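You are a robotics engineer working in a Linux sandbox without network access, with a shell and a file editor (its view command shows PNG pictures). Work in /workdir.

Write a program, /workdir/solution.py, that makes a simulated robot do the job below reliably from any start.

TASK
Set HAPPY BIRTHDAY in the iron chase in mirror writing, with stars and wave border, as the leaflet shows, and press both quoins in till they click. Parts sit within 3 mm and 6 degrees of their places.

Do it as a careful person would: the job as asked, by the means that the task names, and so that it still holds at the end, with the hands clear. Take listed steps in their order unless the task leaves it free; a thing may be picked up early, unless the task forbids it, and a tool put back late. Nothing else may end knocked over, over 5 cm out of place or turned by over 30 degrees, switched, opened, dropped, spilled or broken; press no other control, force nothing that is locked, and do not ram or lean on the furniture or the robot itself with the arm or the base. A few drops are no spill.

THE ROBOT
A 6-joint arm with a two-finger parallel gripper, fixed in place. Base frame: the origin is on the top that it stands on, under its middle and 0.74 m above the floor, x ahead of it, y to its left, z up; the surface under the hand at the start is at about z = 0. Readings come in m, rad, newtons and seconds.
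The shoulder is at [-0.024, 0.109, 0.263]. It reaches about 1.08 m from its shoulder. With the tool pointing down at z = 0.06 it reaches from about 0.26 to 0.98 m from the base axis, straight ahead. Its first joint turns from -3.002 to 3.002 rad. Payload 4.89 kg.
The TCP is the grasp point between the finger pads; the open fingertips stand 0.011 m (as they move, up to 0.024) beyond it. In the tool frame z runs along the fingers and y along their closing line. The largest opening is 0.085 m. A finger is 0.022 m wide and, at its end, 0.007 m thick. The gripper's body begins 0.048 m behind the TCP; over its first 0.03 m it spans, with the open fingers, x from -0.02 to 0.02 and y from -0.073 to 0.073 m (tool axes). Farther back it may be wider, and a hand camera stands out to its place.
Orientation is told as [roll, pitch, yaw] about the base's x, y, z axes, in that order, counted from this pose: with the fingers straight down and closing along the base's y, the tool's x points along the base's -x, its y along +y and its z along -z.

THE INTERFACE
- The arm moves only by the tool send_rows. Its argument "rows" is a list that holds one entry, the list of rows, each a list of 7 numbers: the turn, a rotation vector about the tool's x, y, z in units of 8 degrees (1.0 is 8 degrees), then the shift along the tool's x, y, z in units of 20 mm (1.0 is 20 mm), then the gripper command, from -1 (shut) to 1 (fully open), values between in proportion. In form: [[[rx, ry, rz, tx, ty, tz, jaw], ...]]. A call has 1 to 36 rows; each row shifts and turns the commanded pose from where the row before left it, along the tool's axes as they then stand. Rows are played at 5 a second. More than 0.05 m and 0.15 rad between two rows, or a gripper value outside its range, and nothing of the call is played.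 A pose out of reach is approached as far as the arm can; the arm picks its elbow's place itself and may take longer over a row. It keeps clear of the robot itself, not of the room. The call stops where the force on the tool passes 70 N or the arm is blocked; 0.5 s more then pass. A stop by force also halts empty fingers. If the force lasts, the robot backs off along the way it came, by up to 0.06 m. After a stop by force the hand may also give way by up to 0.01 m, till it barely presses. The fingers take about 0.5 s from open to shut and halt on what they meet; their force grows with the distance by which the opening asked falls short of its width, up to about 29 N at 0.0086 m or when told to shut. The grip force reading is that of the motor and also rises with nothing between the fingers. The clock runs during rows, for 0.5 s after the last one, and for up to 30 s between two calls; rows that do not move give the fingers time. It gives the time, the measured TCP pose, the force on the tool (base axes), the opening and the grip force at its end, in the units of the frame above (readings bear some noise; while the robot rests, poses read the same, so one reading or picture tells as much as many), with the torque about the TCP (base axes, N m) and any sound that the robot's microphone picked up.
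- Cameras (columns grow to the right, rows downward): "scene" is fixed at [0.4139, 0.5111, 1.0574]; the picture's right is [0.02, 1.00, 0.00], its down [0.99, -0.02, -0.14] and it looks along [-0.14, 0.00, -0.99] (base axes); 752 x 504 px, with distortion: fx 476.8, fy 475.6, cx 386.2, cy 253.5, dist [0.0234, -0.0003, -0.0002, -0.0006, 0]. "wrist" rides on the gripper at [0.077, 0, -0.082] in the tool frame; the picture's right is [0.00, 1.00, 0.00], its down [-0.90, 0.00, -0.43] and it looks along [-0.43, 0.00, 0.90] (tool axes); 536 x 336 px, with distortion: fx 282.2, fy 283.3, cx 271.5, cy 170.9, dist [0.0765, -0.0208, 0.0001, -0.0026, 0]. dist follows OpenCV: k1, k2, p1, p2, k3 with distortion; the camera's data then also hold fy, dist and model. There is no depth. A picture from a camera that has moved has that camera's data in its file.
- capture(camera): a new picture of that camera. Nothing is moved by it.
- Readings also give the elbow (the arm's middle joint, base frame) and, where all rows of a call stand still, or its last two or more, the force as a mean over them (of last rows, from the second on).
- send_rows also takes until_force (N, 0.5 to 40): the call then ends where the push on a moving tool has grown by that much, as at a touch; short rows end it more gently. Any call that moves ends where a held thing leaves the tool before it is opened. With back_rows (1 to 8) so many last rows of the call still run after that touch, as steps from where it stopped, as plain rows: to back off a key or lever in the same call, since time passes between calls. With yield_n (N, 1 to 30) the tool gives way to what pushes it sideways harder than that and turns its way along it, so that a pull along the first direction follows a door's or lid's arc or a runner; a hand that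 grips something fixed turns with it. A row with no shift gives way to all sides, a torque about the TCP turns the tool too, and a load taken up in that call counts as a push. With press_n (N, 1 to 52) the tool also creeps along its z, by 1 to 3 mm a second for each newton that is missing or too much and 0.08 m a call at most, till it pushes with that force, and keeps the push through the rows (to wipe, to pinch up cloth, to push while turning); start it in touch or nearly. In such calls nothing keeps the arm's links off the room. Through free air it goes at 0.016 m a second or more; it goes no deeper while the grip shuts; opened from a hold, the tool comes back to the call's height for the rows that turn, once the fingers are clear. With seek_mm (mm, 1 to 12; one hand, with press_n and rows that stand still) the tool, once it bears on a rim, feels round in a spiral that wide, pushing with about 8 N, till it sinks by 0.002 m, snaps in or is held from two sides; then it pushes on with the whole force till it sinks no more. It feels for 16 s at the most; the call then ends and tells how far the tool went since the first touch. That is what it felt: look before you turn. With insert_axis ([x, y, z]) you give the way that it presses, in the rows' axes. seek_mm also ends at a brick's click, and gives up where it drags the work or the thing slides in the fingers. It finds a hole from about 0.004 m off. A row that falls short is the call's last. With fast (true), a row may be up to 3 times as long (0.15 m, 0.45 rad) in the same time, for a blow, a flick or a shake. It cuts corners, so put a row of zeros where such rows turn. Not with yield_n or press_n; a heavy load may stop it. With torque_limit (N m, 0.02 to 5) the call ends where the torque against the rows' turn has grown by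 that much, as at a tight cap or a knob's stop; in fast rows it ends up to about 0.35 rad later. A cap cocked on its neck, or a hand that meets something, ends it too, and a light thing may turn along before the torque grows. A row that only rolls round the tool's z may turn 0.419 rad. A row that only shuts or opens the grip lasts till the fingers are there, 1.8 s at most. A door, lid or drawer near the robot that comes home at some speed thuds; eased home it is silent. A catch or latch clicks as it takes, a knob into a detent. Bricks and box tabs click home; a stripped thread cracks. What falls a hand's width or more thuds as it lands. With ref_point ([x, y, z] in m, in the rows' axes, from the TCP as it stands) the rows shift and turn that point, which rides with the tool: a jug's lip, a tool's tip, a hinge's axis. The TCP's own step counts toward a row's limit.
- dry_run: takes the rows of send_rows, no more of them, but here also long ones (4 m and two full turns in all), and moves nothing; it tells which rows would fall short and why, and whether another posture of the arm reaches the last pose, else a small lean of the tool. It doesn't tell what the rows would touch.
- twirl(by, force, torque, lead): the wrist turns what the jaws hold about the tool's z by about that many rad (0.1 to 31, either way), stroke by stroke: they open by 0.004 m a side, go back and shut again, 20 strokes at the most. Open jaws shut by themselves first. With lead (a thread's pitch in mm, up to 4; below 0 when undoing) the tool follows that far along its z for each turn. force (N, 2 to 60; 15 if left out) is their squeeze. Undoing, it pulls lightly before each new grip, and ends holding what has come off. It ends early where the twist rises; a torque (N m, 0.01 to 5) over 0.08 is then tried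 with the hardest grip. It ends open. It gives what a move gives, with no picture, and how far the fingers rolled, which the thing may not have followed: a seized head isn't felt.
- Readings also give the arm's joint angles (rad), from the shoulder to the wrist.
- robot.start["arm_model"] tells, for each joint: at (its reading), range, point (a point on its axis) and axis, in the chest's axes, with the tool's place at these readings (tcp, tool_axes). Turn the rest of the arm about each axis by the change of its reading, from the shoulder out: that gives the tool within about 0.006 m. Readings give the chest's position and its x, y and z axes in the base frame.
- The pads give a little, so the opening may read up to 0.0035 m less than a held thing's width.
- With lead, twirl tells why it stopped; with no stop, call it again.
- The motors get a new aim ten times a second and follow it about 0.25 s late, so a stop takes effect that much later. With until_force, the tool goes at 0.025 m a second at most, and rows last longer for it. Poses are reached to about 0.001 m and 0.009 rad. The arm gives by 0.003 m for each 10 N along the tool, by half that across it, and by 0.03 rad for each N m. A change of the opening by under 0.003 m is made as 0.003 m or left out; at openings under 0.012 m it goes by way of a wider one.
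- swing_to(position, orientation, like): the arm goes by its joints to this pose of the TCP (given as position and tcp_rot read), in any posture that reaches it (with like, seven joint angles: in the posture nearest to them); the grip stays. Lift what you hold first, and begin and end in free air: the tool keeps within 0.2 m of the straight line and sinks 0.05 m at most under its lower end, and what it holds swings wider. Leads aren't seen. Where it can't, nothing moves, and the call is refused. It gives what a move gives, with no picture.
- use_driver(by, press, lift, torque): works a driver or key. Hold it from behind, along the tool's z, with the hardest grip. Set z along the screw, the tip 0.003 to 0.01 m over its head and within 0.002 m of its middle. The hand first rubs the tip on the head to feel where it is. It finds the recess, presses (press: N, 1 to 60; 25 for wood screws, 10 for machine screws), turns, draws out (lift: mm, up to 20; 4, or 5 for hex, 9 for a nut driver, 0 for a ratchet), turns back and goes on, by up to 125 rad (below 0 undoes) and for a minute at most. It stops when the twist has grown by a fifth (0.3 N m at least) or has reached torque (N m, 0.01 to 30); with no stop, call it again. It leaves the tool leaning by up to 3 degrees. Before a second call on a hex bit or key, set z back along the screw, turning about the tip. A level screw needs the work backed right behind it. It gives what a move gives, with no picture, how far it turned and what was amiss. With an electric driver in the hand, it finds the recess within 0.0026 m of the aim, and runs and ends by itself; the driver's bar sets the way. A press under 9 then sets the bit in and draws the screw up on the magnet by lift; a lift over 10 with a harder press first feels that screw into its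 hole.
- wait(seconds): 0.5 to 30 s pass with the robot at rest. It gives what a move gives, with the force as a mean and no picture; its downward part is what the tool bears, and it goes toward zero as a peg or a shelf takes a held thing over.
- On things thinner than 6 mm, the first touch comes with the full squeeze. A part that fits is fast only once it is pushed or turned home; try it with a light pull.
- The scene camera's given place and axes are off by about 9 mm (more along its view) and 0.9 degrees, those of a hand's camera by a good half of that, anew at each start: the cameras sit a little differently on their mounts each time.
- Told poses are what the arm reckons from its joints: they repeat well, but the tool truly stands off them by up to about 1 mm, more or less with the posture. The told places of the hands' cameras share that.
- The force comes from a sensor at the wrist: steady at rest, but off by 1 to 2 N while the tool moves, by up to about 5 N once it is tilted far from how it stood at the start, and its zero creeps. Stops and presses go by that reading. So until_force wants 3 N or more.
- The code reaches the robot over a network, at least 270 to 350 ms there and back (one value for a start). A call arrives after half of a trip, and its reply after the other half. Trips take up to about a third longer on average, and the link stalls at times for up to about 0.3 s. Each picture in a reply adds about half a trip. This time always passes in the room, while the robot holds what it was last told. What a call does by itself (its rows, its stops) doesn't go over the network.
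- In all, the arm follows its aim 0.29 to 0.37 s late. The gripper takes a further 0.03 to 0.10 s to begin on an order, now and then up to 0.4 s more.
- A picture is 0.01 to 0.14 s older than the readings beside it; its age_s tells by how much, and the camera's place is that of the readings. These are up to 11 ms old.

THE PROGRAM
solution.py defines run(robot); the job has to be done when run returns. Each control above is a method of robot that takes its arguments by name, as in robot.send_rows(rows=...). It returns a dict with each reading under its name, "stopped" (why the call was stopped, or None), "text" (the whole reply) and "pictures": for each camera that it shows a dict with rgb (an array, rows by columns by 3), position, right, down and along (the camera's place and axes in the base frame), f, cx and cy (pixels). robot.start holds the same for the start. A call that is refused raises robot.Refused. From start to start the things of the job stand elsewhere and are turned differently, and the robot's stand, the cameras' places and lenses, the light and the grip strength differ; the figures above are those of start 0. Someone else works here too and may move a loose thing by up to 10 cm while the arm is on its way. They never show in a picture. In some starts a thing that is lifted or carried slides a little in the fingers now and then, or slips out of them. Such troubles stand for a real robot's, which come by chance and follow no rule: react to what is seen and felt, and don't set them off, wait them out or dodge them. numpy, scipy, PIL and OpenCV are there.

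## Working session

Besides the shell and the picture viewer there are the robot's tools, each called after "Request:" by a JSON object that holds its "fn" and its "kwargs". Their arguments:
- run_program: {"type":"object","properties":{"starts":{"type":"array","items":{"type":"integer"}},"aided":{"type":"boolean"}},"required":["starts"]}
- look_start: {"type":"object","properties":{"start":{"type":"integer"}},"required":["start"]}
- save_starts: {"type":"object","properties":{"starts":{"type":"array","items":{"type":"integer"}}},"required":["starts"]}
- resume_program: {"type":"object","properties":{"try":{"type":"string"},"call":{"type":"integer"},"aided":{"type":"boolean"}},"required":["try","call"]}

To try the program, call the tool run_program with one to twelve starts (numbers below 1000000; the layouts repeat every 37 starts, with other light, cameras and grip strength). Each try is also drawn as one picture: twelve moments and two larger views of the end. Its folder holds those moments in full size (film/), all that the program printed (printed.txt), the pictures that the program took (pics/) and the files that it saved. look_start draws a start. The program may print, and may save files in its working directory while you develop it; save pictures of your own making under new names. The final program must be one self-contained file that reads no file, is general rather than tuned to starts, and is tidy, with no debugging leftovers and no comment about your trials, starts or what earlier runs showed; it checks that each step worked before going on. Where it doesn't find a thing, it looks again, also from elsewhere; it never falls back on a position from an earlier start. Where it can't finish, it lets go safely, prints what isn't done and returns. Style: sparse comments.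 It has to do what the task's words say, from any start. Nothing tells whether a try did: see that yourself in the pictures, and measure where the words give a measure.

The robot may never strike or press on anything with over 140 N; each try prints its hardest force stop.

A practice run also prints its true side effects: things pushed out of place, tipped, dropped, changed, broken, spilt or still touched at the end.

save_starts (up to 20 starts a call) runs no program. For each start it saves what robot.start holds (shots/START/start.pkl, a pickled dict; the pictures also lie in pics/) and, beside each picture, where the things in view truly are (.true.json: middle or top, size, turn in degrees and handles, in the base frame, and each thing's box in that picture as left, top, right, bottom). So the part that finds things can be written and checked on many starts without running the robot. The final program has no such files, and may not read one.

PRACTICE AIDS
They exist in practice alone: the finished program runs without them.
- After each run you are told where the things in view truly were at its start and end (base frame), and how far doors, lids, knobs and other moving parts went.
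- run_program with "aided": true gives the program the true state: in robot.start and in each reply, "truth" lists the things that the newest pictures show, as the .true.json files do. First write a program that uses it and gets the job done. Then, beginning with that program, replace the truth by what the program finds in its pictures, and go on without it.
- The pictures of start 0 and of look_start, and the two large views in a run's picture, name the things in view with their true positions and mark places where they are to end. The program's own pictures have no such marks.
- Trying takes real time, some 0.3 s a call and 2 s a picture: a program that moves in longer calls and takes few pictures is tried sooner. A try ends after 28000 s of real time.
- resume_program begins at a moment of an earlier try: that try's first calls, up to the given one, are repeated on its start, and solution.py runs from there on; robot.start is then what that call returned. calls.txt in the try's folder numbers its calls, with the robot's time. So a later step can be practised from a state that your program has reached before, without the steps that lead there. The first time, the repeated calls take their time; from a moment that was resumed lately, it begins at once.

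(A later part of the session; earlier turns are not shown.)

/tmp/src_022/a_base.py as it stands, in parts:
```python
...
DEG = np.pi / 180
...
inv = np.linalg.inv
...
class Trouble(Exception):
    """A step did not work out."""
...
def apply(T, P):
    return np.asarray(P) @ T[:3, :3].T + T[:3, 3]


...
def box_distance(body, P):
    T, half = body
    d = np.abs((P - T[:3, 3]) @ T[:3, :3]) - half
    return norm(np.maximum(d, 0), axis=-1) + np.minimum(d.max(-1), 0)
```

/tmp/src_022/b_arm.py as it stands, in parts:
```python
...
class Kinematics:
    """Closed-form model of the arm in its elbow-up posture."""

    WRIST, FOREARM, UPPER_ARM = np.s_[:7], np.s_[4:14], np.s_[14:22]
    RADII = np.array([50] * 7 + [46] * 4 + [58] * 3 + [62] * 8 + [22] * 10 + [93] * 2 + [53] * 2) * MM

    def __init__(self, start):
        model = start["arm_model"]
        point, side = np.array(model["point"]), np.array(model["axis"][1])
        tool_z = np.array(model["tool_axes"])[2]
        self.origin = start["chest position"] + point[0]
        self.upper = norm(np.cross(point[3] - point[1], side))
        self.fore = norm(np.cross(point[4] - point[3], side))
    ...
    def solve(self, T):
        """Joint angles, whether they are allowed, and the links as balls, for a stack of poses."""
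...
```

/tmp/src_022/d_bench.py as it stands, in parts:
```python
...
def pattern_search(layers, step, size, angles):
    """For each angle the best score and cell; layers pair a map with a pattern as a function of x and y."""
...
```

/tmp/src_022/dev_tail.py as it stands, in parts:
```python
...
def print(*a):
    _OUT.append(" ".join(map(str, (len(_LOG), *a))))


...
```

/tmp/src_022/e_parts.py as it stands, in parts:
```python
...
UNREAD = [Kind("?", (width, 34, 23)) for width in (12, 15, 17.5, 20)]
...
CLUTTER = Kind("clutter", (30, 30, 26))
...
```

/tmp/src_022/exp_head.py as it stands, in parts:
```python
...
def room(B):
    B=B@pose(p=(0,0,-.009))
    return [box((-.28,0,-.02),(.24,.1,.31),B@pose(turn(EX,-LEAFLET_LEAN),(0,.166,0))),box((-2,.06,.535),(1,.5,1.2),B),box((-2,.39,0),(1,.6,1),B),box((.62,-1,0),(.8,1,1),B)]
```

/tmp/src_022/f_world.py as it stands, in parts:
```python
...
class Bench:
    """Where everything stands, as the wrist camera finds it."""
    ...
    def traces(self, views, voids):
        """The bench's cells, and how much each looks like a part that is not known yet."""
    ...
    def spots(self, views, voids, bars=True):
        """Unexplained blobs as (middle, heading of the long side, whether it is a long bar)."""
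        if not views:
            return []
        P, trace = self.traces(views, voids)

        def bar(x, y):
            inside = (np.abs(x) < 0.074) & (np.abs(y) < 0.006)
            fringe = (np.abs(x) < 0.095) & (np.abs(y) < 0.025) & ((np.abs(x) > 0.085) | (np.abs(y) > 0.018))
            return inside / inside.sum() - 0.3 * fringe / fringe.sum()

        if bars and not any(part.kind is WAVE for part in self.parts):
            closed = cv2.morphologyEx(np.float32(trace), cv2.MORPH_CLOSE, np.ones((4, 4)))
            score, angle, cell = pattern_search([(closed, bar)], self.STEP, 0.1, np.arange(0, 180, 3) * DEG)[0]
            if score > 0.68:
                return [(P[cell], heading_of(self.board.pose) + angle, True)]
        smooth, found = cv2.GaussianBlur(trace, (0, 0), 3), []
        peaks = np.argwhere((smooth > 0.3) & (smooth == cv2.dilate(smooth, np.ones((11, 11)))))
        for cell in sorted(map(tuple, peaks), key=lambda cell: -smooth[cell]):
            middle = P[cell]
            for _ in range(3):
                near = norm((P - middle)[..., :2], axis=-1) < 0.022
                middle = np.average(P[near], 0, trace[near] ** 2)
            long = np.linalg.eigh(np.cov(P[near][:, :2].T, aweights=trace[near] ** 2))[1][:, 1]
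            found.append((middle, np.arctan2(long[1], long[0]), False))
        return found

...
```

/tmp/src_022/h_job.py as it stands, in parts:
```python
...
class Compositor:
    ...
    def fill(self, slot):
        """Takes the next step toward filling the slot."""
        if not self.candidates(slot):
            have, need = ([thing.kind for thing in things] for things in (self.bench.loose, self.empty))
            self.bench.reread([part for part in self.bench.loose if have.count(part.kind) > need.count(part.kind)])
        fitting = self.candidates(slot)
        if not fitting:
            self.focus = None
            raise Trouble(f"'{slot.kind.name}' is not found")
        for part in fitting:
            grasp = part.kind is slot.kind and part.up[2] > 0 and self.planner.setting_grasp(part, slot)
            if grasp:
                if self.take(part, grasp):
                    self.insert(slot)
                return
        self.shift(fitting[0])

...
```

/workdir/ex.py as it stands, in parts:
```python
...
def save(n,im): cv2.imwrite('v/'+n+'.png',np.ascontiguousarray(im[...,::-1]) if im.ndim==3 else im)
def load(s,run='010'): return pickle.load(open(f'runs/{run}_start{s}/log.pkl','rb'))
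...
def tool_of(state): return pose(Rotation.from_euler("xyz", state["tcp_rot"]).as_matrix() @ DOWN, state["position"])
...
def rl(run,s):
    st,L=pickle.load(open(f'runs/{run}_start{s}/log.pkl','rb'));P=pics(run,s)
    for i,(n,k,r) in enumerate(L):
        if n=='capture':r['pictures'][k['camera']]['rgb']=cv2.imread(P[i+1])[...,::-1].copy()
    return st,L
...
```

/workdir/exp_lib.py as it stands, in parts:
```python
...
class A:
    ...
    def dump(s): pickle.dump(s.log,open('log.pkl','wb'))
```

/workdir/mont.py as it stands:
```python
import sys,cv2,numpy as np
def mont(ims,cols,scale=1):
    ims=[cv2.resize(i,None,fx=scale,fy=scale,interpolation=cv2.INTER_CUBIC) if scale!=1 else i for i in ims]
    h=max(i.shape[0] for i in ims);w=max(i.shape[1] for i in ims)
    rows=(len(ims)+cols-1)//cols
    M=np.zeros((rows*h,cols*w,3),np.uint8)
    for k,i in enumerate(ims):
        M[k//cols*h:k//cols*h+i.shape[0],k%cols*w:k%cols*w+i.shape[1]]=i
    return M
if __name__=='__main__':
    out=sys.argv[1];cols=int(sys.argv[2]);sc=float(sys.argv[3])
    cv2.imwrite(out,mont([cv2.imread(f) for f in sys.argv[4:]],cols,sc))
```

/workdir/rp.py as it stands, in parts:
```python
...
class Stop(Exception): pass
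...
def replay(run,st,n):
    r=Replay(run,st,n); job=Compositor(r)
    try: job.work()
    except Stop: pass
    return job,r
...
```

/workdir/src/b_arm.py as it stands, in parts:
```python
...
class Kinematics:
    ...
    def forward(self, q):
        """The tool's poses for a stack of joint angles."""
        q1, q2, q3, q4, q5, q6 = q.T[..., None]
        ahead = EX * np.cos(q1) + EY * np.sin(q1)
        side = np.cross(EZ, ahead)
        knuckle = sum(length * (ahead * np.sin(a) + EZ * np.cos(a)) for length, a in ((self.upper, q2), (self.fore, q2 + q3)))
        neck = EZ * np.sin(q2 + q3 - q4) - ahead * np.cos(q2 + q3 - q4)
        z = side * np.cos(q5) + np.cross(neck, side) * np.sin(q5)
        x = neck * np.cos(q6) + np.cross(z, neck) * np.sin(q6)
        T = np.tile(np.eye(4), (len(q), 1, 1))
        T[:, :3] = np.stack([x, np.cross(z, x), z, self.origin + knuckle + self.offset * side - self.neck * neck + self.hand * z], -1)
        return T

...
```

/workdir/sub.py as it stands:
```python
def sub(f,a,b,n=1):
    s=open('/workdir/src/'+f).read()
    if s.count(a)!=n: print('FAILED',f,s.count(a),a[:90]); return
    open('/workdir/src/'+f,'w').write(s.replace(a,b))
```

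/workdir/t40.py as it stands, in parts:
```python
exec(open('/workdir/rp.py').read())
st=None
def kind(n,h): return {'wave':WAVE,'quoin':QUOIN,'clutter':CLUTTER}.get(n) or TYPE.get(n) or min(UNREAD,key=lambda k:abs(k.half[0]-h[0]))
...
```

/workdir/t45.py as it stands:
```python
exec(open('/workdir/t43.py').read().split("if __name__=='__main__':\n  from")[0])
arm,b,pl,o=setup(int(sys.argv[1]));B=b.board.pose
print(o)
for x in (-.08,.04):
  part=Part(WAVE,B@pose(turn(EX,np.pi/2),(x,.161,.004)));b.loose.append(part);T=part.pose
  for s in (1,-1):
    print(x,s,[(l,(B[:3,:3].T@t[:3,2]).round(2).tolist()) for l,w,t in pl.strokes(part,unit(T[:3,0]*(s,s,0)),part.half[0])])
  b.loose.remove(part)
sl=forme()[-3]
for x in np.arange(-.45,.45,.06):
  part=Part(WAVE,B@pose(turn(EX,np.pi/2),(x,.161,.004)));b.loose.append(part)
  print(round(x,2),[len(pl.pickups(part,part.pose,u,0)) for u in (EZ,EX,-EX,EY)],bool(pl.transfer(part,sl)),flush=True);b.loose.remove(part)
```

View /workdir/runs/025_start252/film.png

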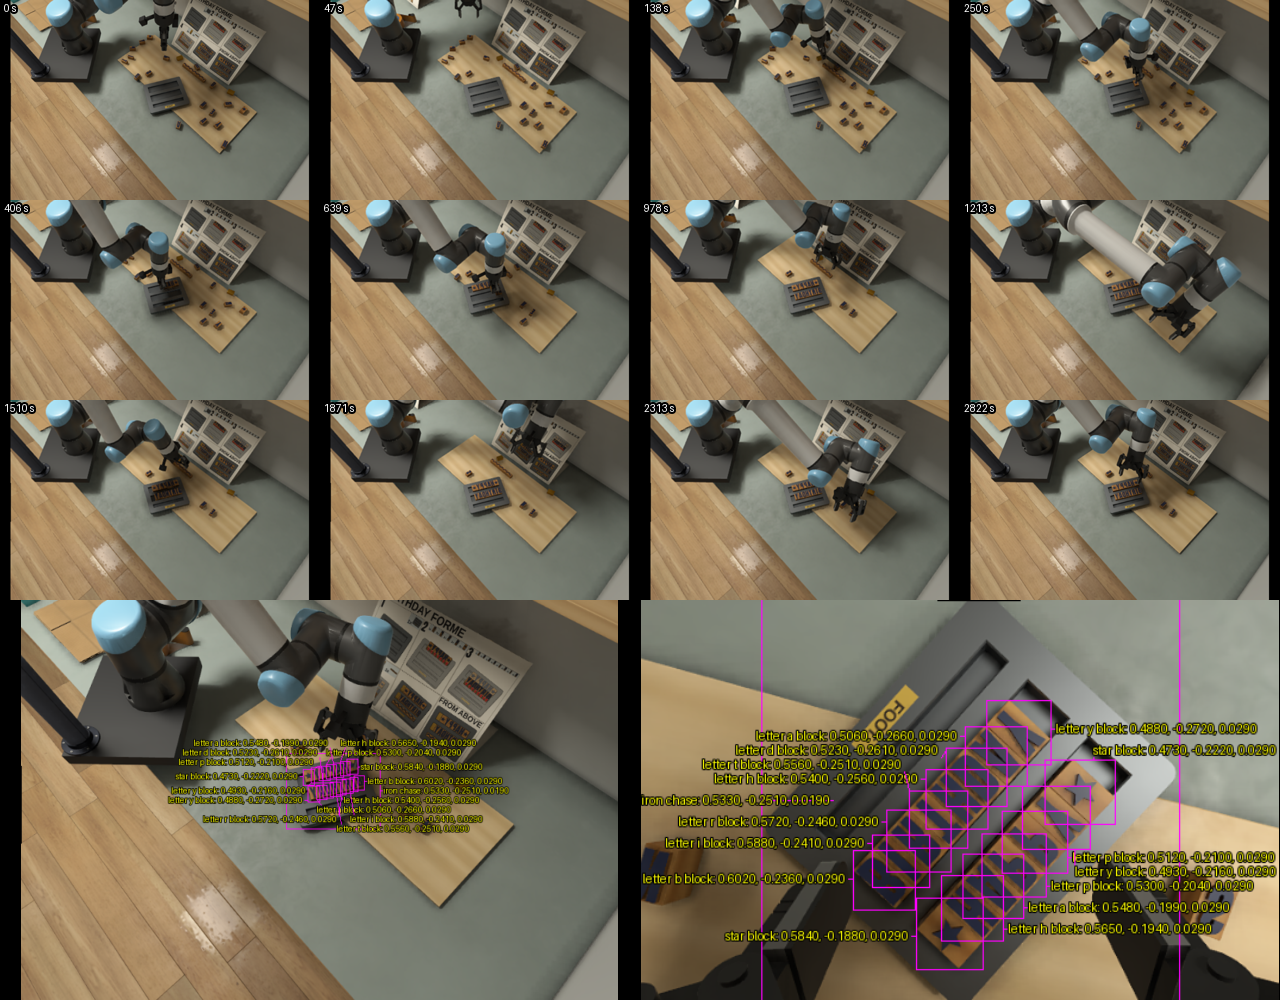

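```bash
cd /workdir && grep "^\(394\|461\|424\|4[0-9][0-9]\|5[0-9][0-9]\) part <" runs/025_start252/out.txt | head -34 | cut -c1-150; cat sh.py; python3 sh.py 025 252 362-394
```

```text
394 part <S e0.64 L0.84 v2 sure flat > [-163.4  -85.4   16. ] [   0.    0. 1000.]
394 part <N e0.61 L0.94 v2 sure flat > [165.3 -20.1  16. ] [   0.    0. 1000.]
394 part <quoin e0.77 v4 sure flat [0.65, 0.55, 0.33, 0.31]> [-122.8  113.4   13.5] [-1000.    -0.    -0.]
394 part <quoin e0.68 v4 sure flat [0.62, 0.47, 0.4, 0.29]> [215.  136.9  13.5] [-1000.     0.    -0.]
394 part <E e0.66 L0.93 v4 sure flat > [222.6 -20.1  16. ] [  -0.   -0. 1000.]
394 part <?18 e0.45 v4 sure flat [0.52, 0.44, 0.4, 0.39]> [-6.7 65.2 16. ] [  -0.    0. 1000.]
394 part <?18 e0.29 v3 sure flat [0.41, 0.41, 0.37, 0.22]> [-48.9  66.2  16. ] [  -0.   -0. 1000.]
394 part <?20 e0.22 v5 sure flat [0.41, 0.36, 0.35, 0.31]> [-98.6  68.4  16. ] [  -0.   -0. 1000.]
394 part <?18 e0.43 v3 sure flat [0.56, 0.52, 0.43, 0.31]> [-128.5   68.    16. ] [   0.    0. 1000.]
461 part <quoin e0.77 v4 sure flat [0.65, 0.55, 0.33, 0.31]> [-123.6  114.1   13.5] [-1000.    -0.    -0.]
461 part <quoin e0.68 v4 sure flat [0.62, 0.47, 0.4, 0.29]> [214.  136.8  13.5] [-1000.     0.    -0.]
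461 part <S e0.84 L0.98 v1 sure flat > [-165.1  -85.2   16. ] [   0.    0. 1000.]
461 part <N e0.74 L0.96 v1 sure flat > [164.7 -20.3  16. ] [  -0.   -0. 1000.]
461 part <E e0.92 L0.97 v1 sure flat > [222.1 -20.   16. ] [  -0.   -0. 1000.]
461 part <?18 e0.38 v3 sure flat [0.44, 0.42, 0.35, 0.33]> [-7.9 65.5 16. ] [   0.    0. 1000.]
461 part <?15 e0.25 v3 sure flat [0.39, 0.37, 0.35, 0.24]> [-48.1  65.   16. ] [  -0.   -0. 1000.]
461 part <?18 e0.24 v3 sure flat [0.37, 0.34, 0.33, 0.18]> [-84.5  65.7  16. ] [  -0.   -0. 1000.]
461 part <?18 e0.22 v3 sure flat [0.41, 0.39, 0.38, 0.21]> [-128.5   67.3   16. ] [  -0.    0. 1000.]
528 part <quoin e0.77 v4 sure flat [0.65, 0.55, 0.33, 0.31]> [-123.8  113.8   13.5] [-1000.    -0.     0.]
528 part <quoin e0.68 v4 sure flat [0.62, 0.47, 0.4, 0.29]> [214.4 136.8  13.5] [-1000.     0.    -0.]
528 part <S e0.77 L0.98 v1 sure flat > [-165.1  -85.4   16. ] [   0.   -0. 1000.]
528 part <N e0.77 L0.96 v1 sure flat > [165.  -20.5  16. ] [  -0.   -0. 1000.]
528 part <E e0.89 L0.94 v1 sure flat > [222.3 -19.9  16. ] [  -0.   -0. 1000.]
528 part <?18 e0.39 v3 sure flat [0.44, 0.44, 0.39, 0.37]> [-7.5 65.5 16. ] [   0.    0. 1000.]
528 part <?18 e0.25 v3 sure flat [0.39, 0.38, 0.31, 0.27]> [-45.3  65.9  16. ] [  -0.   -0. 1000.]
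528 part <?20 e0.24 v3 sure flat [0.39, 0.38, 0.38, 0.24]> [-86.2  68.1  16. ] [   0.   -0. 1000.]
528 part <?18 e0.26 v3 sure flat [0.42, 0.41, 0.39, 0.32]> [-128.6   67.3   16. ] [  -0.    0. 1000.]
595 part <quoin e0.77 v4 sure flat [0.65, 0.55, 0.33, 0.31]> [-123.9  113.7   13.5] [-1000.    -0.     0.]
595 part <quoin e0.68 v4 sure flat [0.62, 0.47, 0.4, 0.29]> [214.4 137.2  13.5] [-1000.     0.    -0.]
595 part <S e0.81 L0.97 v1 sure flat > [-164.9  -85.1   16. ] [   0.    0. 1000.]
595 part <N e0.79 L0.95 v1 sure flat > [165.1 -20.4  16. ] [  -0.   -0. 1000.]
595 part <E e0.91 L0.96 v1 sure flat > [222.3 -19.8  16. ] [  -0.   -0. 1000.]
595 part <?18 e0.39 v3 sure flat [0.44, 0.43, 0.39, 0.34]> [-7.5 65.4 16. ] [   0.    0. 1000.]
595 part <?15 e0.23 v3 sure flat [0.38, 0.38, 0.37, 0.24]> [-48.2  65.   16. ] [   0.   -0. 1000.]
# sh.py run start call... -> v/m.png
exec(open('/workdir/ex.py').read())
run,s=sys.argv[1:3];P=pics(run,s);K=[]
for a in sys.argv[3:]:
    if '-' in a: lo,hi=map(int,a.split('-'));K+=[k for k in P if lo<=k<=hi]
    else: K.append(min(P,key=lambda k:abs(k-int(a))))
ims=[]
for k in K:
    im=cv2.resize(cv2.imread(P[k]),(536,336));cv2.putText(im,str(k),(5,20),0,.7,(0,0,255),2);ims.append(im)
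n=3 if len(ims)>4 else 2
while len(ims)%n:ims.append(ims[0]*0)
cv2.imwrite('v/m.png',np.vstack([np.hstack(ims[i:i+n]) for i in range(0,len(ims),n)]));print(K)
[363, 365, 368, 370, 372, 374, 376, 378, 380, 382, 384, 386, 388, 390, 392, 394]
```

View /workdir/v/m.png

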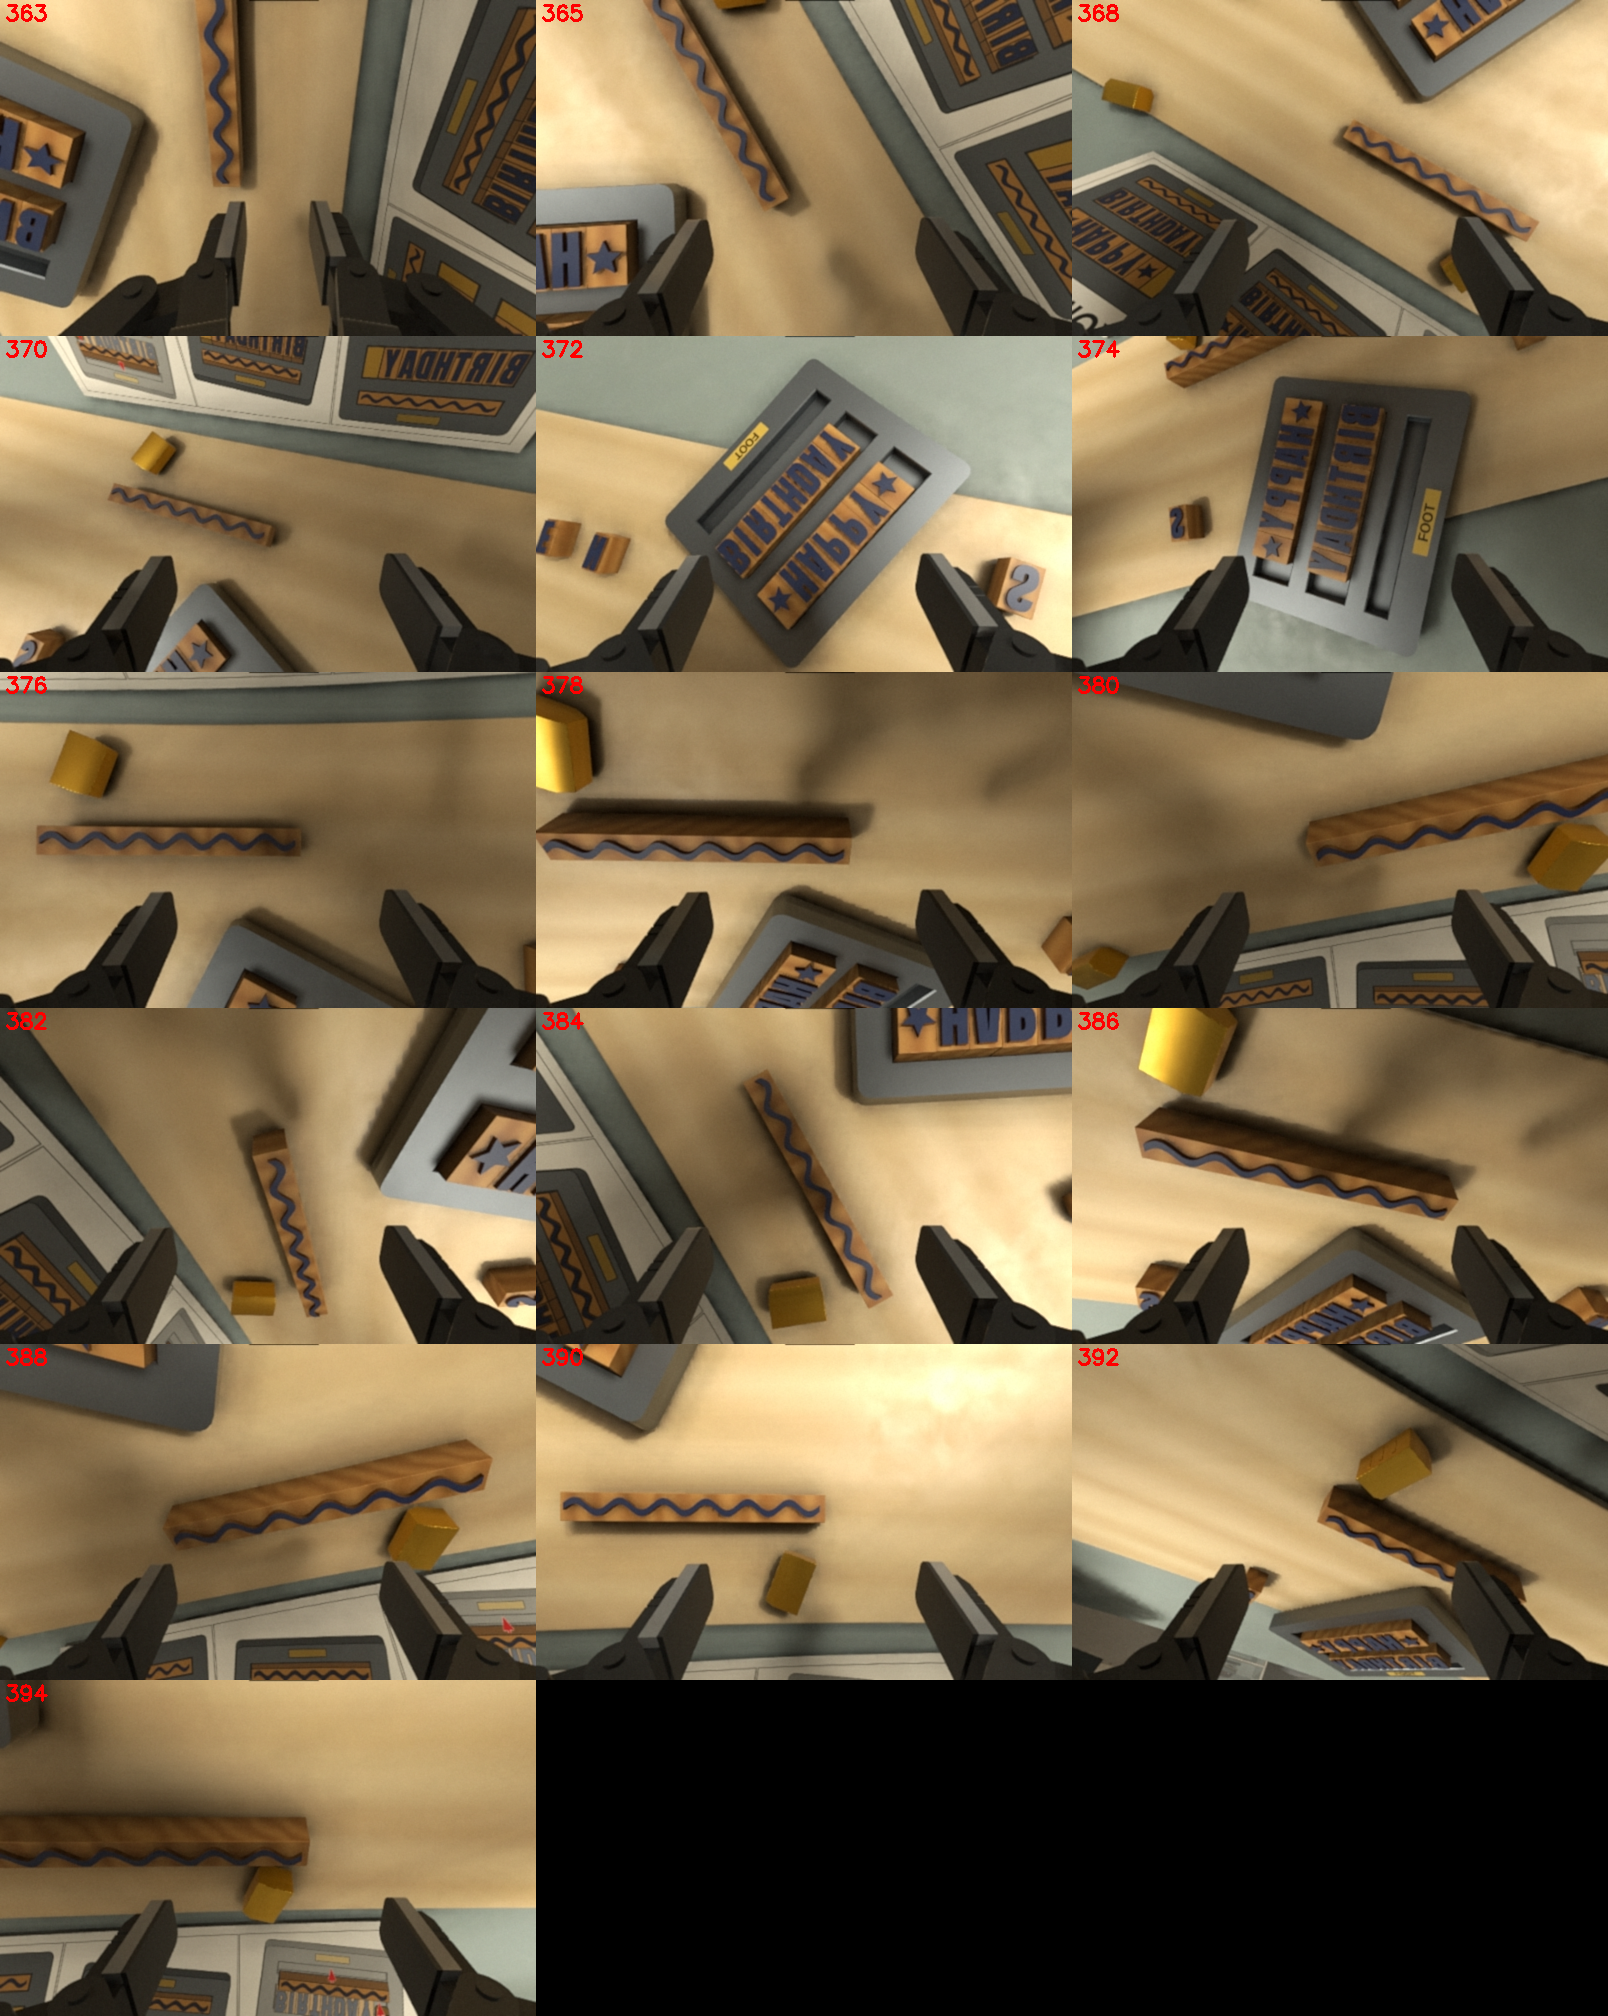

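```bash
cd /workdir && export OMP_NUM_THREADS=1 && cat > t46.py <<'E'
exec(open('/workdir/rp.py').read())
job,r=replay('025',252,374)
b=job.bench;print(len(b.views),[p.kind.name for p in b.loose]);
pickle.dump((b.views,b.optics,b.board.pose,b.chase.pose,[(p.kind.name,p.pose) for p in b.parts],b.arm.room),open('/tmp/w252.pkl','wb'))
P,trace=b.traces(b.views,[])
save('t',(np.clip(cv2.resize(trace.T,None,fx=2,fy=2),0,1)*255).astype(np.uint8))
def bar(x, y):
    inside = (np.abs(x) < 0.074) & (np.abs(y) < 0.006)
    fringe = (np.abs(x) < 0.095) & (np.abs(y) < 0.025) & ((np.abs(x) > 0.085) | (np.abs(y) > 0.018))
    return inside / inside.sum() - 0.3 * fringe / fringe.sum()
closed = cv2.morphologyEx(np.float32(trace), cv2.MORPH_CLOSE, np.ones((4, 4)))
print(pattern_search([(closed, bar)], b.STEP, 0.1, np.arange(0, 180, 3) * DEG)[:3])
ims=[np.clip((v.warmth+0.5)/2.5*255,0,255).astype(np.uint8) for v in b.views[:2]]
save('m',np.vstack([np.hstack(ims),cv2.resize((np.clip(trace.T,0,1)*255).astype(np.uint8),(1072,584))]))
E
time python3 t46.py; sed -n 1,140p src/c_view.py
```

```text
Looking again: 'wave' is not where it was
4 ['S', 'N', 'quoin', 'quoin', 'E']
[(np.float32(0.669031), np.float64(0.0), (np.int64(230), np.int64(220))), (np.float32(0.66052216), np.float64(3.0892327760299634), (np.int64(230), np.int64(219))), (np.float32(0.6416096), np.float64(0.05235987755982989), (np.int64(229), np.int64(219)))]
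class Optics:
    """What is learnt about the wrist camera: its error on the mount and its colour cast."""

    def __init__(self):
        self.error = np.eye(4)
        self.bench, self.board, self.board_green, self.iron_green = 0.0, 0.6, 0.0, 0.0


class View:
    """A picture with its camera and its colour maps."""

    def __init__(self, picture, optics, hand=None):
        self.optics = optics
        axes = Rotation.from_matrix(np.c_[picture["right"], picture["down"], picture["along"]])
        self.told = pose(axes.as_matrix(), picture["position"])
        self.focal = np.array([picture["f"], picture.get("fy", picture["f"])])
        self.centre = np.array([picture["cx"], picture["cy"]])
        self.lens = np.array(picture.get("dist", np.zeros(5)), float)
        self.rgb = picture["rgb"]
        logs = np.log(self.smoothed() + 5)
        self.hue = logs[..., 0] - logs[..., 2]
        self.green = logs[..., 1] - (logs[..., 0] + logs[..., 2]) / 2
        self.light = logs[..., :2].mean(-1)
        self.free = np.zeros(self.hue.shape, np.uint8)
        self.free[3:-3, 3:-3] = 1
        if hand is not None:
            self.hide(*hand)

    def smoothed(self):
        return cv2.GaussianBlur(self.rgb.astype(np.float32), (0, 0), 0.7)

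    @property
    def camera(self):
        return self.told @ self.optics.error

    @cached_property
    def warmth(self):
        """Ink is below 0, the bench 0, the board 1, type wood about 2 and brass above 3."""
        return (self.hue - self.optics.bench) / (self.optics.board - self.optics.bench)

    @cached_property
    def ink(self):
        return -np.clip(self.warmth, -1.2, 1.8)

    @cached_property
    def lettering(self):
        """Marks ink in such a way that a letter's slits show, whether they are lit or in deep shadow."""
        red, _, blue = cv2.split(self.smoothed())
        return blue - red * np.exp(0.3 * self.optics.bench - 1.3 * self.optics.board)

    @cached_property
    def solid(self):
        """Marks wood and brass; linear in the colours, so that its steps lie on the edges whatever the shading."""
        red, green, blue = cv2.split(self.smoothed())
        excess = (red + green) / 2 - np.exp(1.1 * self.optics.board) * blue
        peak = cv2.GaussianBlur(cv2.dilate(cv2.GaussianBlur(excess, (0, 0), 1), np.ones((9, 9))), (0, 0), 2)
        return np.clip(excess / np.maximum(peak, cv2.GaussianBlur(0.3 * red + 1, (0, 0), 3)), -0.8, 1)

    def hide(self, tool, opening, load=()):
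        """Marks the pixels that the fingers and their load cover."""
        half, tip = opening / 2, fingertip(opening)
        shapes = [(load[:, None, :3] + corners([0.004] * 3)).reshape(-1, 3)] if len(load) else []
        for side in (1, -1):
            pad = lattice((-0.012, 0.012), (side * (half - 0.001), side * (half + 0.009)), (tip + 0.001, tip - 0.04))
            root = lattice((-0.021, 0.021), (side * (half - 0.002), side * (half + 0.04)), (tip - 0.036, tip - 0.05))
            shapes += [pad, root]
        for points in shapes:
            outline = cv2.convexHull(self.project(apply(tool, points), 3).astype(np.int32))
            cv2.fillConvexPoly(self.free, outline, 0)

    def project(self, P, limit=1.3):
        X = apply(inv(self.camera), P)
        xy = X[..., :2] / np.maximum(X[..., 2:], 1e-3)
        x, y = xy[..., 0], xy[..., 1]
        r = np.minimum(x * x + y * y, 1.7)
        k1, k2, p1, p2, k3 = self.lens
        gain = 1 + r * (k1 + r * (k2 + r * k3))
        x, y = np.clip(x, -limit, limit), np.clip(y, -limit, limit)
        bent = np.stack([x * gain + 2 * p1 * x * y + p2 * (r + 2 * x * x),
                         y * gain + 2 * p2 * x * y + p1 * (r + 2 * y * y)], -1)
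        return bent * self.focal + self.centre

    @staticmethod
    def pick(image, uv):
        flat = np.reshape(uv, (-1, 2))
        return map_coordinates(image, flat.T[::-1], np.float32, order=1).reshape(uv.shape[:-1])

    def sees(self, P, boxes=()):
        """Which points are in the picture, and behind neither the fingers nor one of the boxes."""
        seen = self.pick(self.free, self.project(P)) > 0.99
        for T, half in boxes:
            eye = apply(inv(T), self.camera[:3, 3])
            ray = apply(inv(T), P) - eye + 1e-12
            a, b = (-half - eye) / ray, (half - eye) / ray
            enter, leave = np.minimum(a, b).max(-1), np.maximum(a, b).min(-1)
            seen &= (enter > leave) | (enter > 1) | (leave < 0)
        return seen

    def match(self, image, P, tangent, outward, reach, signed=True):
        """Seeks a falling step across each edge point: offset (px), strength, and px per metre of motion."""
        camera = self.camera
        ray = P - camera[:3, 3]
        across = unit(np.cross(tangent, ray))
        across *= np.sign((across * outward).sum(1))[:, None]
        uv = self.project(P)
        along = unit(self.project(P + 1e-4 * tangent) - uv)
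        normal = along[:, ::-1] * (1, -1)
        gain = ((self.project(P + 1e-4 * across) - uv) * normal).sum(1, keepdims=True) / 1e-4
        normal *= np.sign(gain)
        steps = np.arange(-2 * np.ceil(reach) - 4, 2 * np.ceil(reach) + 5) / 2
        spots = uv[:, None] + steps[:, None] * normal[:, None]
        profile = sum(self.pick(image, spots + s * along[:, None]) for s in (-1, 0, 1)) / 3
        slope = -2 * gaussian_filter1d(profile, 1.2, order=1, mode="nearest")
        clear = minimum_filter1d(self.pick(self.free, spots), 9) > 0.99
        slope = (slope if signed else np.abs(slope)) * clear
        best = (slope * np.exp(-0.7 * (steps / reach) ** 2))[:, 3:-3].argmax(1) + 3
        a, b, c = (slope[np.arange(len(P)), best + k] for k in (-1, 0, 1))
        offset = steps[best] + np.clip((c - a) / np.maximum(2 * b - a - c, 1e-6) / 4, -0.5, 0.5)
        return offset, np.maximum(b, 0), across * np.abs(gain)


class Outline:
    """Points on the edges of a model, each with the two faces that meet there."""

    def __init__(self, edges, spacing, creases=np.inf):
        rows, self.creases = [], creases
        for start, end, outward, face, other in edges:
            d = np.subtract(end, start)
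            n = round(norm(d) / spacing)
            rows += [(start + d * (i + 0.5) / n, unit(d), outward, face, other) for i in range(n)]
        self.rows = np.array(rows, float)

    @classmethod
    def of_prism(cls, profile, length, spacing):
        """The silhouette edges of an anticlockwise (x, z) profile drawn out along y."""
        V = np.insert(np.array(profile, float), 1, 0, axis=1)
        normals = unit(np.cross(EY, np.roll(V, -1, 0) - V))
        edges, end = [], EY * length / 2
        for i, (a, b) in enumerate(zip(V, np.roll(V, -1, 0))):
            edges.append((a - end, a + end, normals[i] + normals[i - 1], normals[i], normals[i - 1]))
real	2m27.884s
user	2m25.349s
sys	0m2.420s
```

View /workdir/v/m.png

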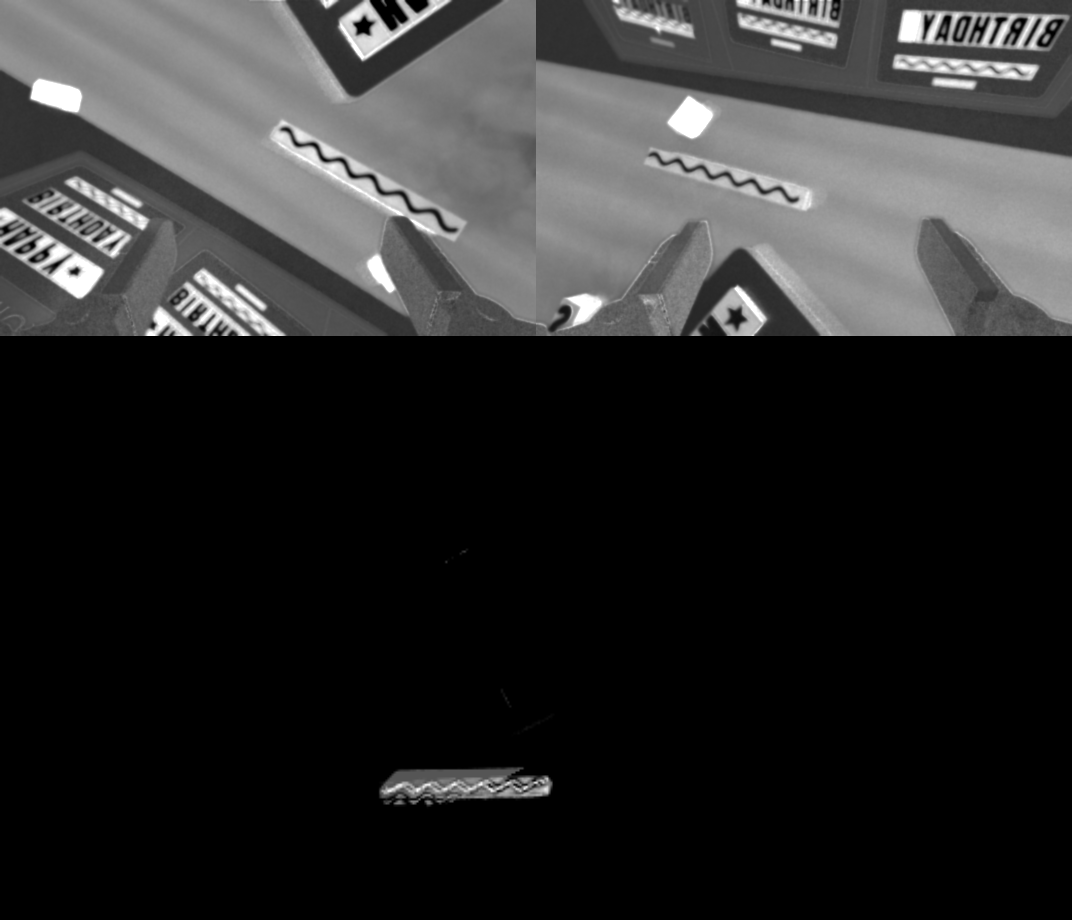

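```bash
cd /workdir && export OMP_NUM_THREADS=1 && cat > t47.py <<'E'
exec(open('/workdir/rp.py').read())
def hook(self,views,voids,bars=True):
    P,trace=self.traces(views,voids);pickle.dump(trace.astype(np.float32),open(f'/tmp/tr_{S}.pkl','wb'));raise Stop()
Bench.spots=hook
for d in sys.argv[1:]:
    run,S=os.path.basename(d).split('_start');replay(run,S,200)
E
D=$(ls -d runs/02[2345]_start*); A=$(echo "$D" | awk 'NR%2'); B=$(echo "$D" | awk 'NR%2==0'); (timeout 570 python3 t47.py $A > o1.txt 2>&1 & timeout 570 python3 t47.py $B > o2.txt 2>&1; wait); cat o1.txt o2.txt | tail; ls /tmp/tr_*.pkl | wc -l
```

```text
Trying another viewpoint: no free path
Trying another viewpoint: no free path
Trying another viewpoint: no free path
25
```

```bash
cd /workdir && export OMP_NUM_THREADS=1 && cat > t48.py <<'E'
exec(open('/workdir/ex.py').read())
def bar(x, y):
    inside = (np.abs(x) < 0.074) & (np.abs(y) < 0.006)
    fringe = (np.abs(x) < 0.095) & (np.abs(y) < 0.025) & ((np.abs(x) > 0.085) | (np.abs(y) > 0.018))
    return inside / inside.sum() - 0.3 * fringe / fringe.sum()
def best(c): return pattern_search([(c, bar)], .002, 0.1, np.arange(0, 180, 3) * DEG)[0]
ims=[]
for f in sorted(glob.glob('/tmp/tr_*.pkl')):
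    t=pickle.load(open(f,'rb'));closed = cv2.morphologyEx(t, cv2.MORPH_CLOSE, np.ones((4, 4)))
    peak=np.maximum(cv2.dilate(cv2.GaussianBlur(closed,(0,0),2),np.ones((9,9))),.35)
    out=[]
    for c in (closed,np.minimum(closed/0.7,1),np.minimum(closed/peak,1)):
        s,a,cell=best(c);c=c.copy()
        I,J=np.indices(c.shape);x=(I-cell[0])*np.cos(a)+(J-cell[1])*np.sin(a);y=-(I-cell[0])*np.sin(a)+(J-cell[1])*np.cos(a)
        c[(abs(x)<45)&(abs(y)<10)]=0
        out.append(f'{s:.2f}/{best(c)[0]:.2f} {cell[0]},{cell[1]}')
    print(f[8:-4],*out,sep=' | ')
E
python3 t48.py
```

```text
111 | 0.85/0.58 264,234 | 1.00/0.62 262,234 | 0.96/0.59 263,234
116 | 0.89/0.49 240,222 | 1.00/0.55 241,219 | 0.96/0.51 240,220
123 | 0.96/0.52 262,236 | 1.00/0.60 262,234 | 0.98/0.54 260,235
126 | 0.94/0.52 230,250 | 0.94/0.57 230,251 | 0.93/0.54 229,250
132 | 0.99/0.56 263,251 | 0.99/0.60 263,251 | 0.99/0.57 263,251
144 | 0.87/0.61 262,234 | 1.00/0.67 262,234 | 0.95/0.63 262,234
149 | 0.85/0.53 262,234 | 0.99/0.60 262,233 | 0.95/0.55 262,233
151 | 0.96/0.50 262,234 | 0.99/0.56 261,234 | 0.97/0.51 261,234
152 | 0.82/0.56 269,227 | 0.99/0.61 267,226 | 0.95/0.57 269,227
155 | 0.92/0.62 276,240 | 0.99/0.65 276,242 | 0.96/0.62 275,240
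158 | 0.85/0.65 263,234 | 0.99/0.69 263,233 | 0.95/0.65 263,233
159 | 0.93/0.48 263,235 | 0.99/0.55 261,233 | 0.96/0.51 262,235
199 | 0.83/0.63 263,233 | 0.98/0.72 261,234 | 0.94/0.66 262,233
201 | 0.86/0.57 263,234 | 1.00/0.62 261,233 | 0.95/0.58 262,233
202 | 0.87/0.57 263,234 | 1.00/0.67 262,234 | 0.96/0.61 262,234
204 | 0.99/0.64 213,251 | 1.00/0.67 213,251 | 0.99/0.64 213,251
205 | 0.98/0.56 250,224 | 1.00/0.58 251,224 | 0.99/0.56 250,224
208 | 0.91/0.48 262,235 | 1.00/0.53 262,235 | 0.96/0.50 262,235
246 | 0.90/0.50 260,233 | 0.99/0.55 262,233 | 0.95/0.51 260,233
248 | 0.90/0.60 263,234 | 1.00/0.65 262,233 | 0.96/0.61 262,234
251 | 0.73/0.61 263,234 | 0.97/0.70 262,234 | 0.94/0.65 262,234
252 | 0.91/0.52 262,236 | 0.99/0.56 261,234 | 0.95/0.53 262,236
254 | 0.94/0.51 290,248 | 0.98/0.57 290,248 | 0.97/0.53 290,248
256 | 0.98/0.51 262,234 | 1.00/0.55 262,233 | 0.99/0.52 262,234
257 | 0.97/0.49 259,233 | 0.99/0.54 259,233 | 0.98/0.50 259,233
```

```bash
cd /workdir && export OMP_NUM_THREADS=1 && python3 - <<'E'
from sub import sub
sub('f_world.py','''            score, angle, cell = pattern_search([(closed, bar)], self.STEP, 0.1, np.arange(0, 180, 3) * DEG)[0]
            if score > 0.68:''','''            peak = np.maximum(cv2.dilate(cv2.GaussianBlur(closed, (0, 0), 2), np.ones((9, 9))), 0.35)
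            score, angle, cell = pattern_search([(np.minimum(closed / peak, 1), bar)], self.STEP, 0.1, np.arange(0, 180, 3) * DEG)[0]
            if score > 0.7:''')
sub('h_job.py','''            self.focus = None
            raise Trouble(f"'{slot.kind.name}' is not found")''','''            self.focus, self.bench.loose = None, [part for part in self.bench.loose if part.kind not in (*UNREAD, CLUTTER)]
            raise Trouble(f"'{slot.kind.name}' is not found")''')
E
cat > t49.py <<'E'
exec(open('/workdir/rp.py').read())
job,r=replay('023',158,70)
arm,b=job.arm,job.bench
st,L=rl('023',158)
for i in (439,441,442):
  s=L[i][2];T=tool_of(s);print(s['text'][:600] if i==441 else '', s['joint angles'])
  q,ok,links=arm.model.solve(T[None]);print(q)
  Bi=inv(b.board.pose)
  for k in range(14):
    print(k,(apply(Bi,links[0,k])*1e3).round(),arm.model.RADII[k],[round((box_distance(bx,links[0,k])-arm.model.RADII[k])*1e3) for bx in arm.room[:2]+[b.chase.box,b.board.box]])
print(inv(b.board.pose)@arm.room[0][0],arm.room[0][1])
E
SRC=/tmp/src_022 python3 t49.py; grep -l "leant on" runs/02[0-5]*/out.txt; ls runs/023_start158/film
```

```text
 [1.419, 1.131, 0.0, 1.262, 2.957, 2.505, -2.243]
[[ 1.418  1.131  1.263  2.959  2.504 -2.243]]
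0 [ -4. 192. 206.] 0.05 [35, 275, 183, 157]
1 [-18. 201. 216.] 0.05 [32, 265, 196, 169]
2 [-38. 167. 179.] 0.05 [44, 302, 146, 126]
3 [-72. 142. 153.] 0.05 [52, 329, 110, 98]
4 [-46. 106. 153.] 0.05 [83, 329, 92, 98]
5 [-16.  66. 153.] 0.05 [117, 329, 81, 98]
6 [ 13.  26. 153.] 0.05 [152, 332, 80, 98]
7 [-25.  10. 196.] 0.046 [191, 296, 127, 145]
8 [-68. -21. 253.] 0.046 [248, 249, 184, 203]
9 [-111.  -53.  311.] 0.046 [304, 210, 241, 260]
10 [-154.  -85.  368.] 0.046 [360, 184, 303, 318]
11 [-182. -105.  405.] 0.058 [384, 163, 332, 343]
12 [-207. -124.  440.] 0.058 [418, 163, 372, 377]
13 [-249.  -68.  440.] 0.058 [370, 113, 384, 377]
time: 1097.7
position: [0.2427, 0.7969, 0.0374]
tcp_rot: [-0.004, 1.049, -2.908]
force: [-1.7, -0.5, 3.1]
moment: [-0.09, 0.1, -0.13]
opening: 0.0461
grip_force: 0.1
joint angles: [1.419, 1.234, 0.0, 1.213, 3.032, 2.501, -2.26]
elbow: [0.1141, 0.3981, 0.4041]
joints allow a turn about the tool's z of: [5.236, -0.698]
the forearm leant on something, up to 21 N
chest position: [0.0001, -0.0001, 0.2633]
chest axes: [[1.0, 0.0, 0.0001], [0.0, 1.0, 0.0004], [-0.0001, -0.0004, 1.0]] [1.419, 1.234, 0.0, 1.213, 3.032, 2.501, -2.26]
[[ 1.419  1.234  1.213  3.031  2.501 -2.258]]
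0 [ -4. 192. 154.] 0.05 [9, 328, 144, 106]
1 [-19. 201. 164.] 0.05 [6, 318, 158, 119]
2 [-38. 167. 126.] 0.05 [16, 356, 107, 74]
3 [-71. 143.  98.] 0.05 [24, 383, 71, 44]
4 [-45. 107.  98.] 0.05 [55, 383, 46, 44]
5 [-16.  67.  98.] 0.05 [90, 383, 28, 44]
6 [14. 27. 98.] 0.05 [125, 386, 26, 44]
7 [-22.  12. 144.] 0.046 [163, 347, 75, 93]
8 [-63. -17. 204.] 0.046 [219, 295, 135, 153]
9 [-103.  -47.  264.] 0.046 [275, 249, 195, 213]
10 [-144.  -77.  324.] 0.046 [331, 212, 258, 274]
11 [-170.  -96.  363.] 0.058 [355, 183, 289, 301]
12 [-194. -114.  399.] 0.058 [389, 174, 329, 337]
13 [-236.  -58.  399.] 0.058 [341, 130, 342, 337]
 [1.419, 1.203, 0.0, 1.23, 3.014, 2.501, -2.26]
[[ 1.418  1.203  1.23   3.014  2.5   -2.261]]
0 [ -4. 192. 169.] 0.05 [17, 313, 155, 121]
1 [-19. 201. 179.] 0.05 [14, 303, 168, 133]
2 [-38. 167. 142.] 0.05 [25, 340, 118, 89]
3 [-72. 142. 114.] 0.05 [32, 367, 81, 60]
4 [-45. 107. 114.] 0.05 [63, 367, 58, 60]
5 [-16.  66. 114.] 0.05 [98, 368, 43, 60]
6 [ 14.  26. 114.] 0.05 [133, 371, 42, 60]
7 [-23.  11. 159.] 0.046 [172, 332, 90, 108]
8 [-64. -19. 218.] 0.046 [228, 282, 149, 168]
9 [-105.  -49.  278.] 0.046 [284, 237, 208, 227]
10 [-146.  -79.  337.] 0.046 [340, 203, 271, 287]
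11 [-173.  -99.  376.] 0.058 [364, 177, 302, 314]
12 [-198. -117.  412.] 0.058 [397, 170, 342, 349]
13 [-239.  -60.  412.] 0.058 [349, 124, 355, 349]
[[ 1.    -0.     0.     0.   ]
 [ 0.001  0.5   -0.866  0.292]
 [ 0.     0.866  0.5    0.108]
 [ 0.     0.     0.     1.   ]] [0.213 0.152 0.051]
runs/023_start158/out.txt
00_0s.png
01_31s.png
02_69s.png
03_156s.png
04_228s.png
05_316s.png
06_446s.png
07_616s.png
08_858s.png
09_1008s.png
10_1188s.png
11_1363s.png
```

```bash
cd /workdir && export OMP_NUM_THREADS=1 && python3 - <<'E'
from sub import sub
sub('b_arm.py','RADII = np.array([50] * 7 + [46] * 4','RADII = np.array([54, 60] + [50] * 5 + [46] * 4')
E
(timeout 550 python3 t44.py w > o1.txt 2>&1; timeout 300 python3 t45.py 6 >> o1.txt 2>&1 &  timeout 550 python3 t43.py 24 6 25 13 > o2.txt 2>&1; wait); cut -c1-250 o1.txt o2.txt
```

```text
wave up [0 0 1] at [-62. 129.  16.] long 0 chase 95 T 7.0 lean 0.34 tip [27.  0.  9.] gap 1.7 to [  60. -240.    7.]
wave up [0 0 1] at [-62. 129.  16.] long 5 chase 95 shove 17.1 z [-0.062  0.704 -0.707] way [88.  8.  0.]
wave up [0 0 1] at [-62. 129.  16.] long 175 chase 95 T 6.5 lean 0.34 tip [27.  0.  8.] gap 4.7 to [  60. -240.    7.]
wave up [0 0 1] at [-62. 129.  16.] long 11 chase 95 shove 28.2 z [-0.135  0.694 -0.707] way [-214.  -42.    0.]
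wave up [0 1 0] at [ 40. 161.   4.] long 0 chase 108 STUCK 17.4 
wave up [0 1 0] at [-80. 161.   4.] long 0 chase 129 STUCK 22.9 
wave up [0 1 0] at [-80. 110.  13.] long 0 chase 79 T 6.4 lean 0.34 tip [44.  9.  0.] gap 3.5 to [-120.   90.   82.]
[-0.511 -0.311 -0.004]
-0.08 1 [(0.03, [0.0, 0.26, -0.97]), (0.05, [0.0, 0.26, -0.97]), (0.08, [0.0, 0.26, -0.97]), (0.12, [0.0, 0.5, -0.87]), (0.16, [0.0, 0.5, -0.87]), (0.21, [0.0, 0.5, -0.87]), (0.26, [0.0, 0.5, -0.87]), (0.31, [0.0, 0.5, -0.87]), (0.37, [0.0, 0.5, -0.8
-0.08 -1 [(0.03, [0.0, 0.5, -0.87]), (0.05, [0.0, 0.5, -0.87]), (0.08, [0.0, 0.5, -0.87]), (0.12, [0.0, 0.5, -0.87]), (0.16, [0.0, 0.5, -0.87]), (0.21, [0.0, 0.5, -0.87]), (0.26, [0.0, 0.5, -0.87]), (0.31, [-0.26, 0.48, -0.84]), (0.37, [-0.26, 0.48, 
0.04 1 [(0.03, [0.0, 0.5, -0.87]), (0.05, [0.0, 0.5, -0.87]), (0.08, [0.0, 0.5, -0.87]), (0.12, [0.0, 0.5, -0.87]), (0.16, [0.0, 0.5, -0.87]), (0.21, [0.0, 0.5, -0.87]), (0.26, [0.0, 0.5, -0.87]), (0.31, [0.0, 0.5, -0.87]), (0.37, [0.0, 0.5, -0.87])]
0.04 -1 [(0.03, [0.0, 0.5, -0.87]), (0.05, [0.0, 0.5, -0.87]), (0.08, [0.0, 0.5, -0.87]), (0.12, [0.0, 0.5, -0.87]), (0.16, [0.0, 0.5, -0.87]), (0.21, [0.0, 0.5, -0.87]), (0.26, [0.0, 0.5, -0.87]), (0.31, [0.0, 0.5, -0.87]), (0.37, [0.0, 0.5, -0.87])
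-0.45 [0, 6, 6, 18] True
-0.39 [0, 4, 4, 14] True
-0.33 [0, 2, 2, 12] True
-0.27 [0, 0, 0, 6] True
-0.21 [0, 0, 0, 6] True
-0.15 [0, 0, 0, 0] False
-0.09 [0, 0, 0, 0] False
-0.03 [0, 0, 0, 0] False
0.03 [0, 0, 0, 0] False
0.09 [0, 0, 0, 0] False
0.15 [0, 0, 0, 0] False
0.21 [0, 0, 0, 6] True
0.27 [0, 0, 0, 6] True
0.33 [0, 0, 5, 11] True
0.39 [0, 0, 7, 9] True
0.45 [0, 0, 7, 7] True
layout 6 [-511. -311.   -4.] chase [  24. -101.   12.]
Counter({'T': 19, 'direct': 5})
layout 25 [-561. -311.   -4.] chase [ -2. -36.  14.]
Counter({'direct': 15, 'T': 9})
layout 13 [-461. -311.   -4.] chase [ -21. -102.   12.]
Counter({'T': 19, 'direct': 5})
```

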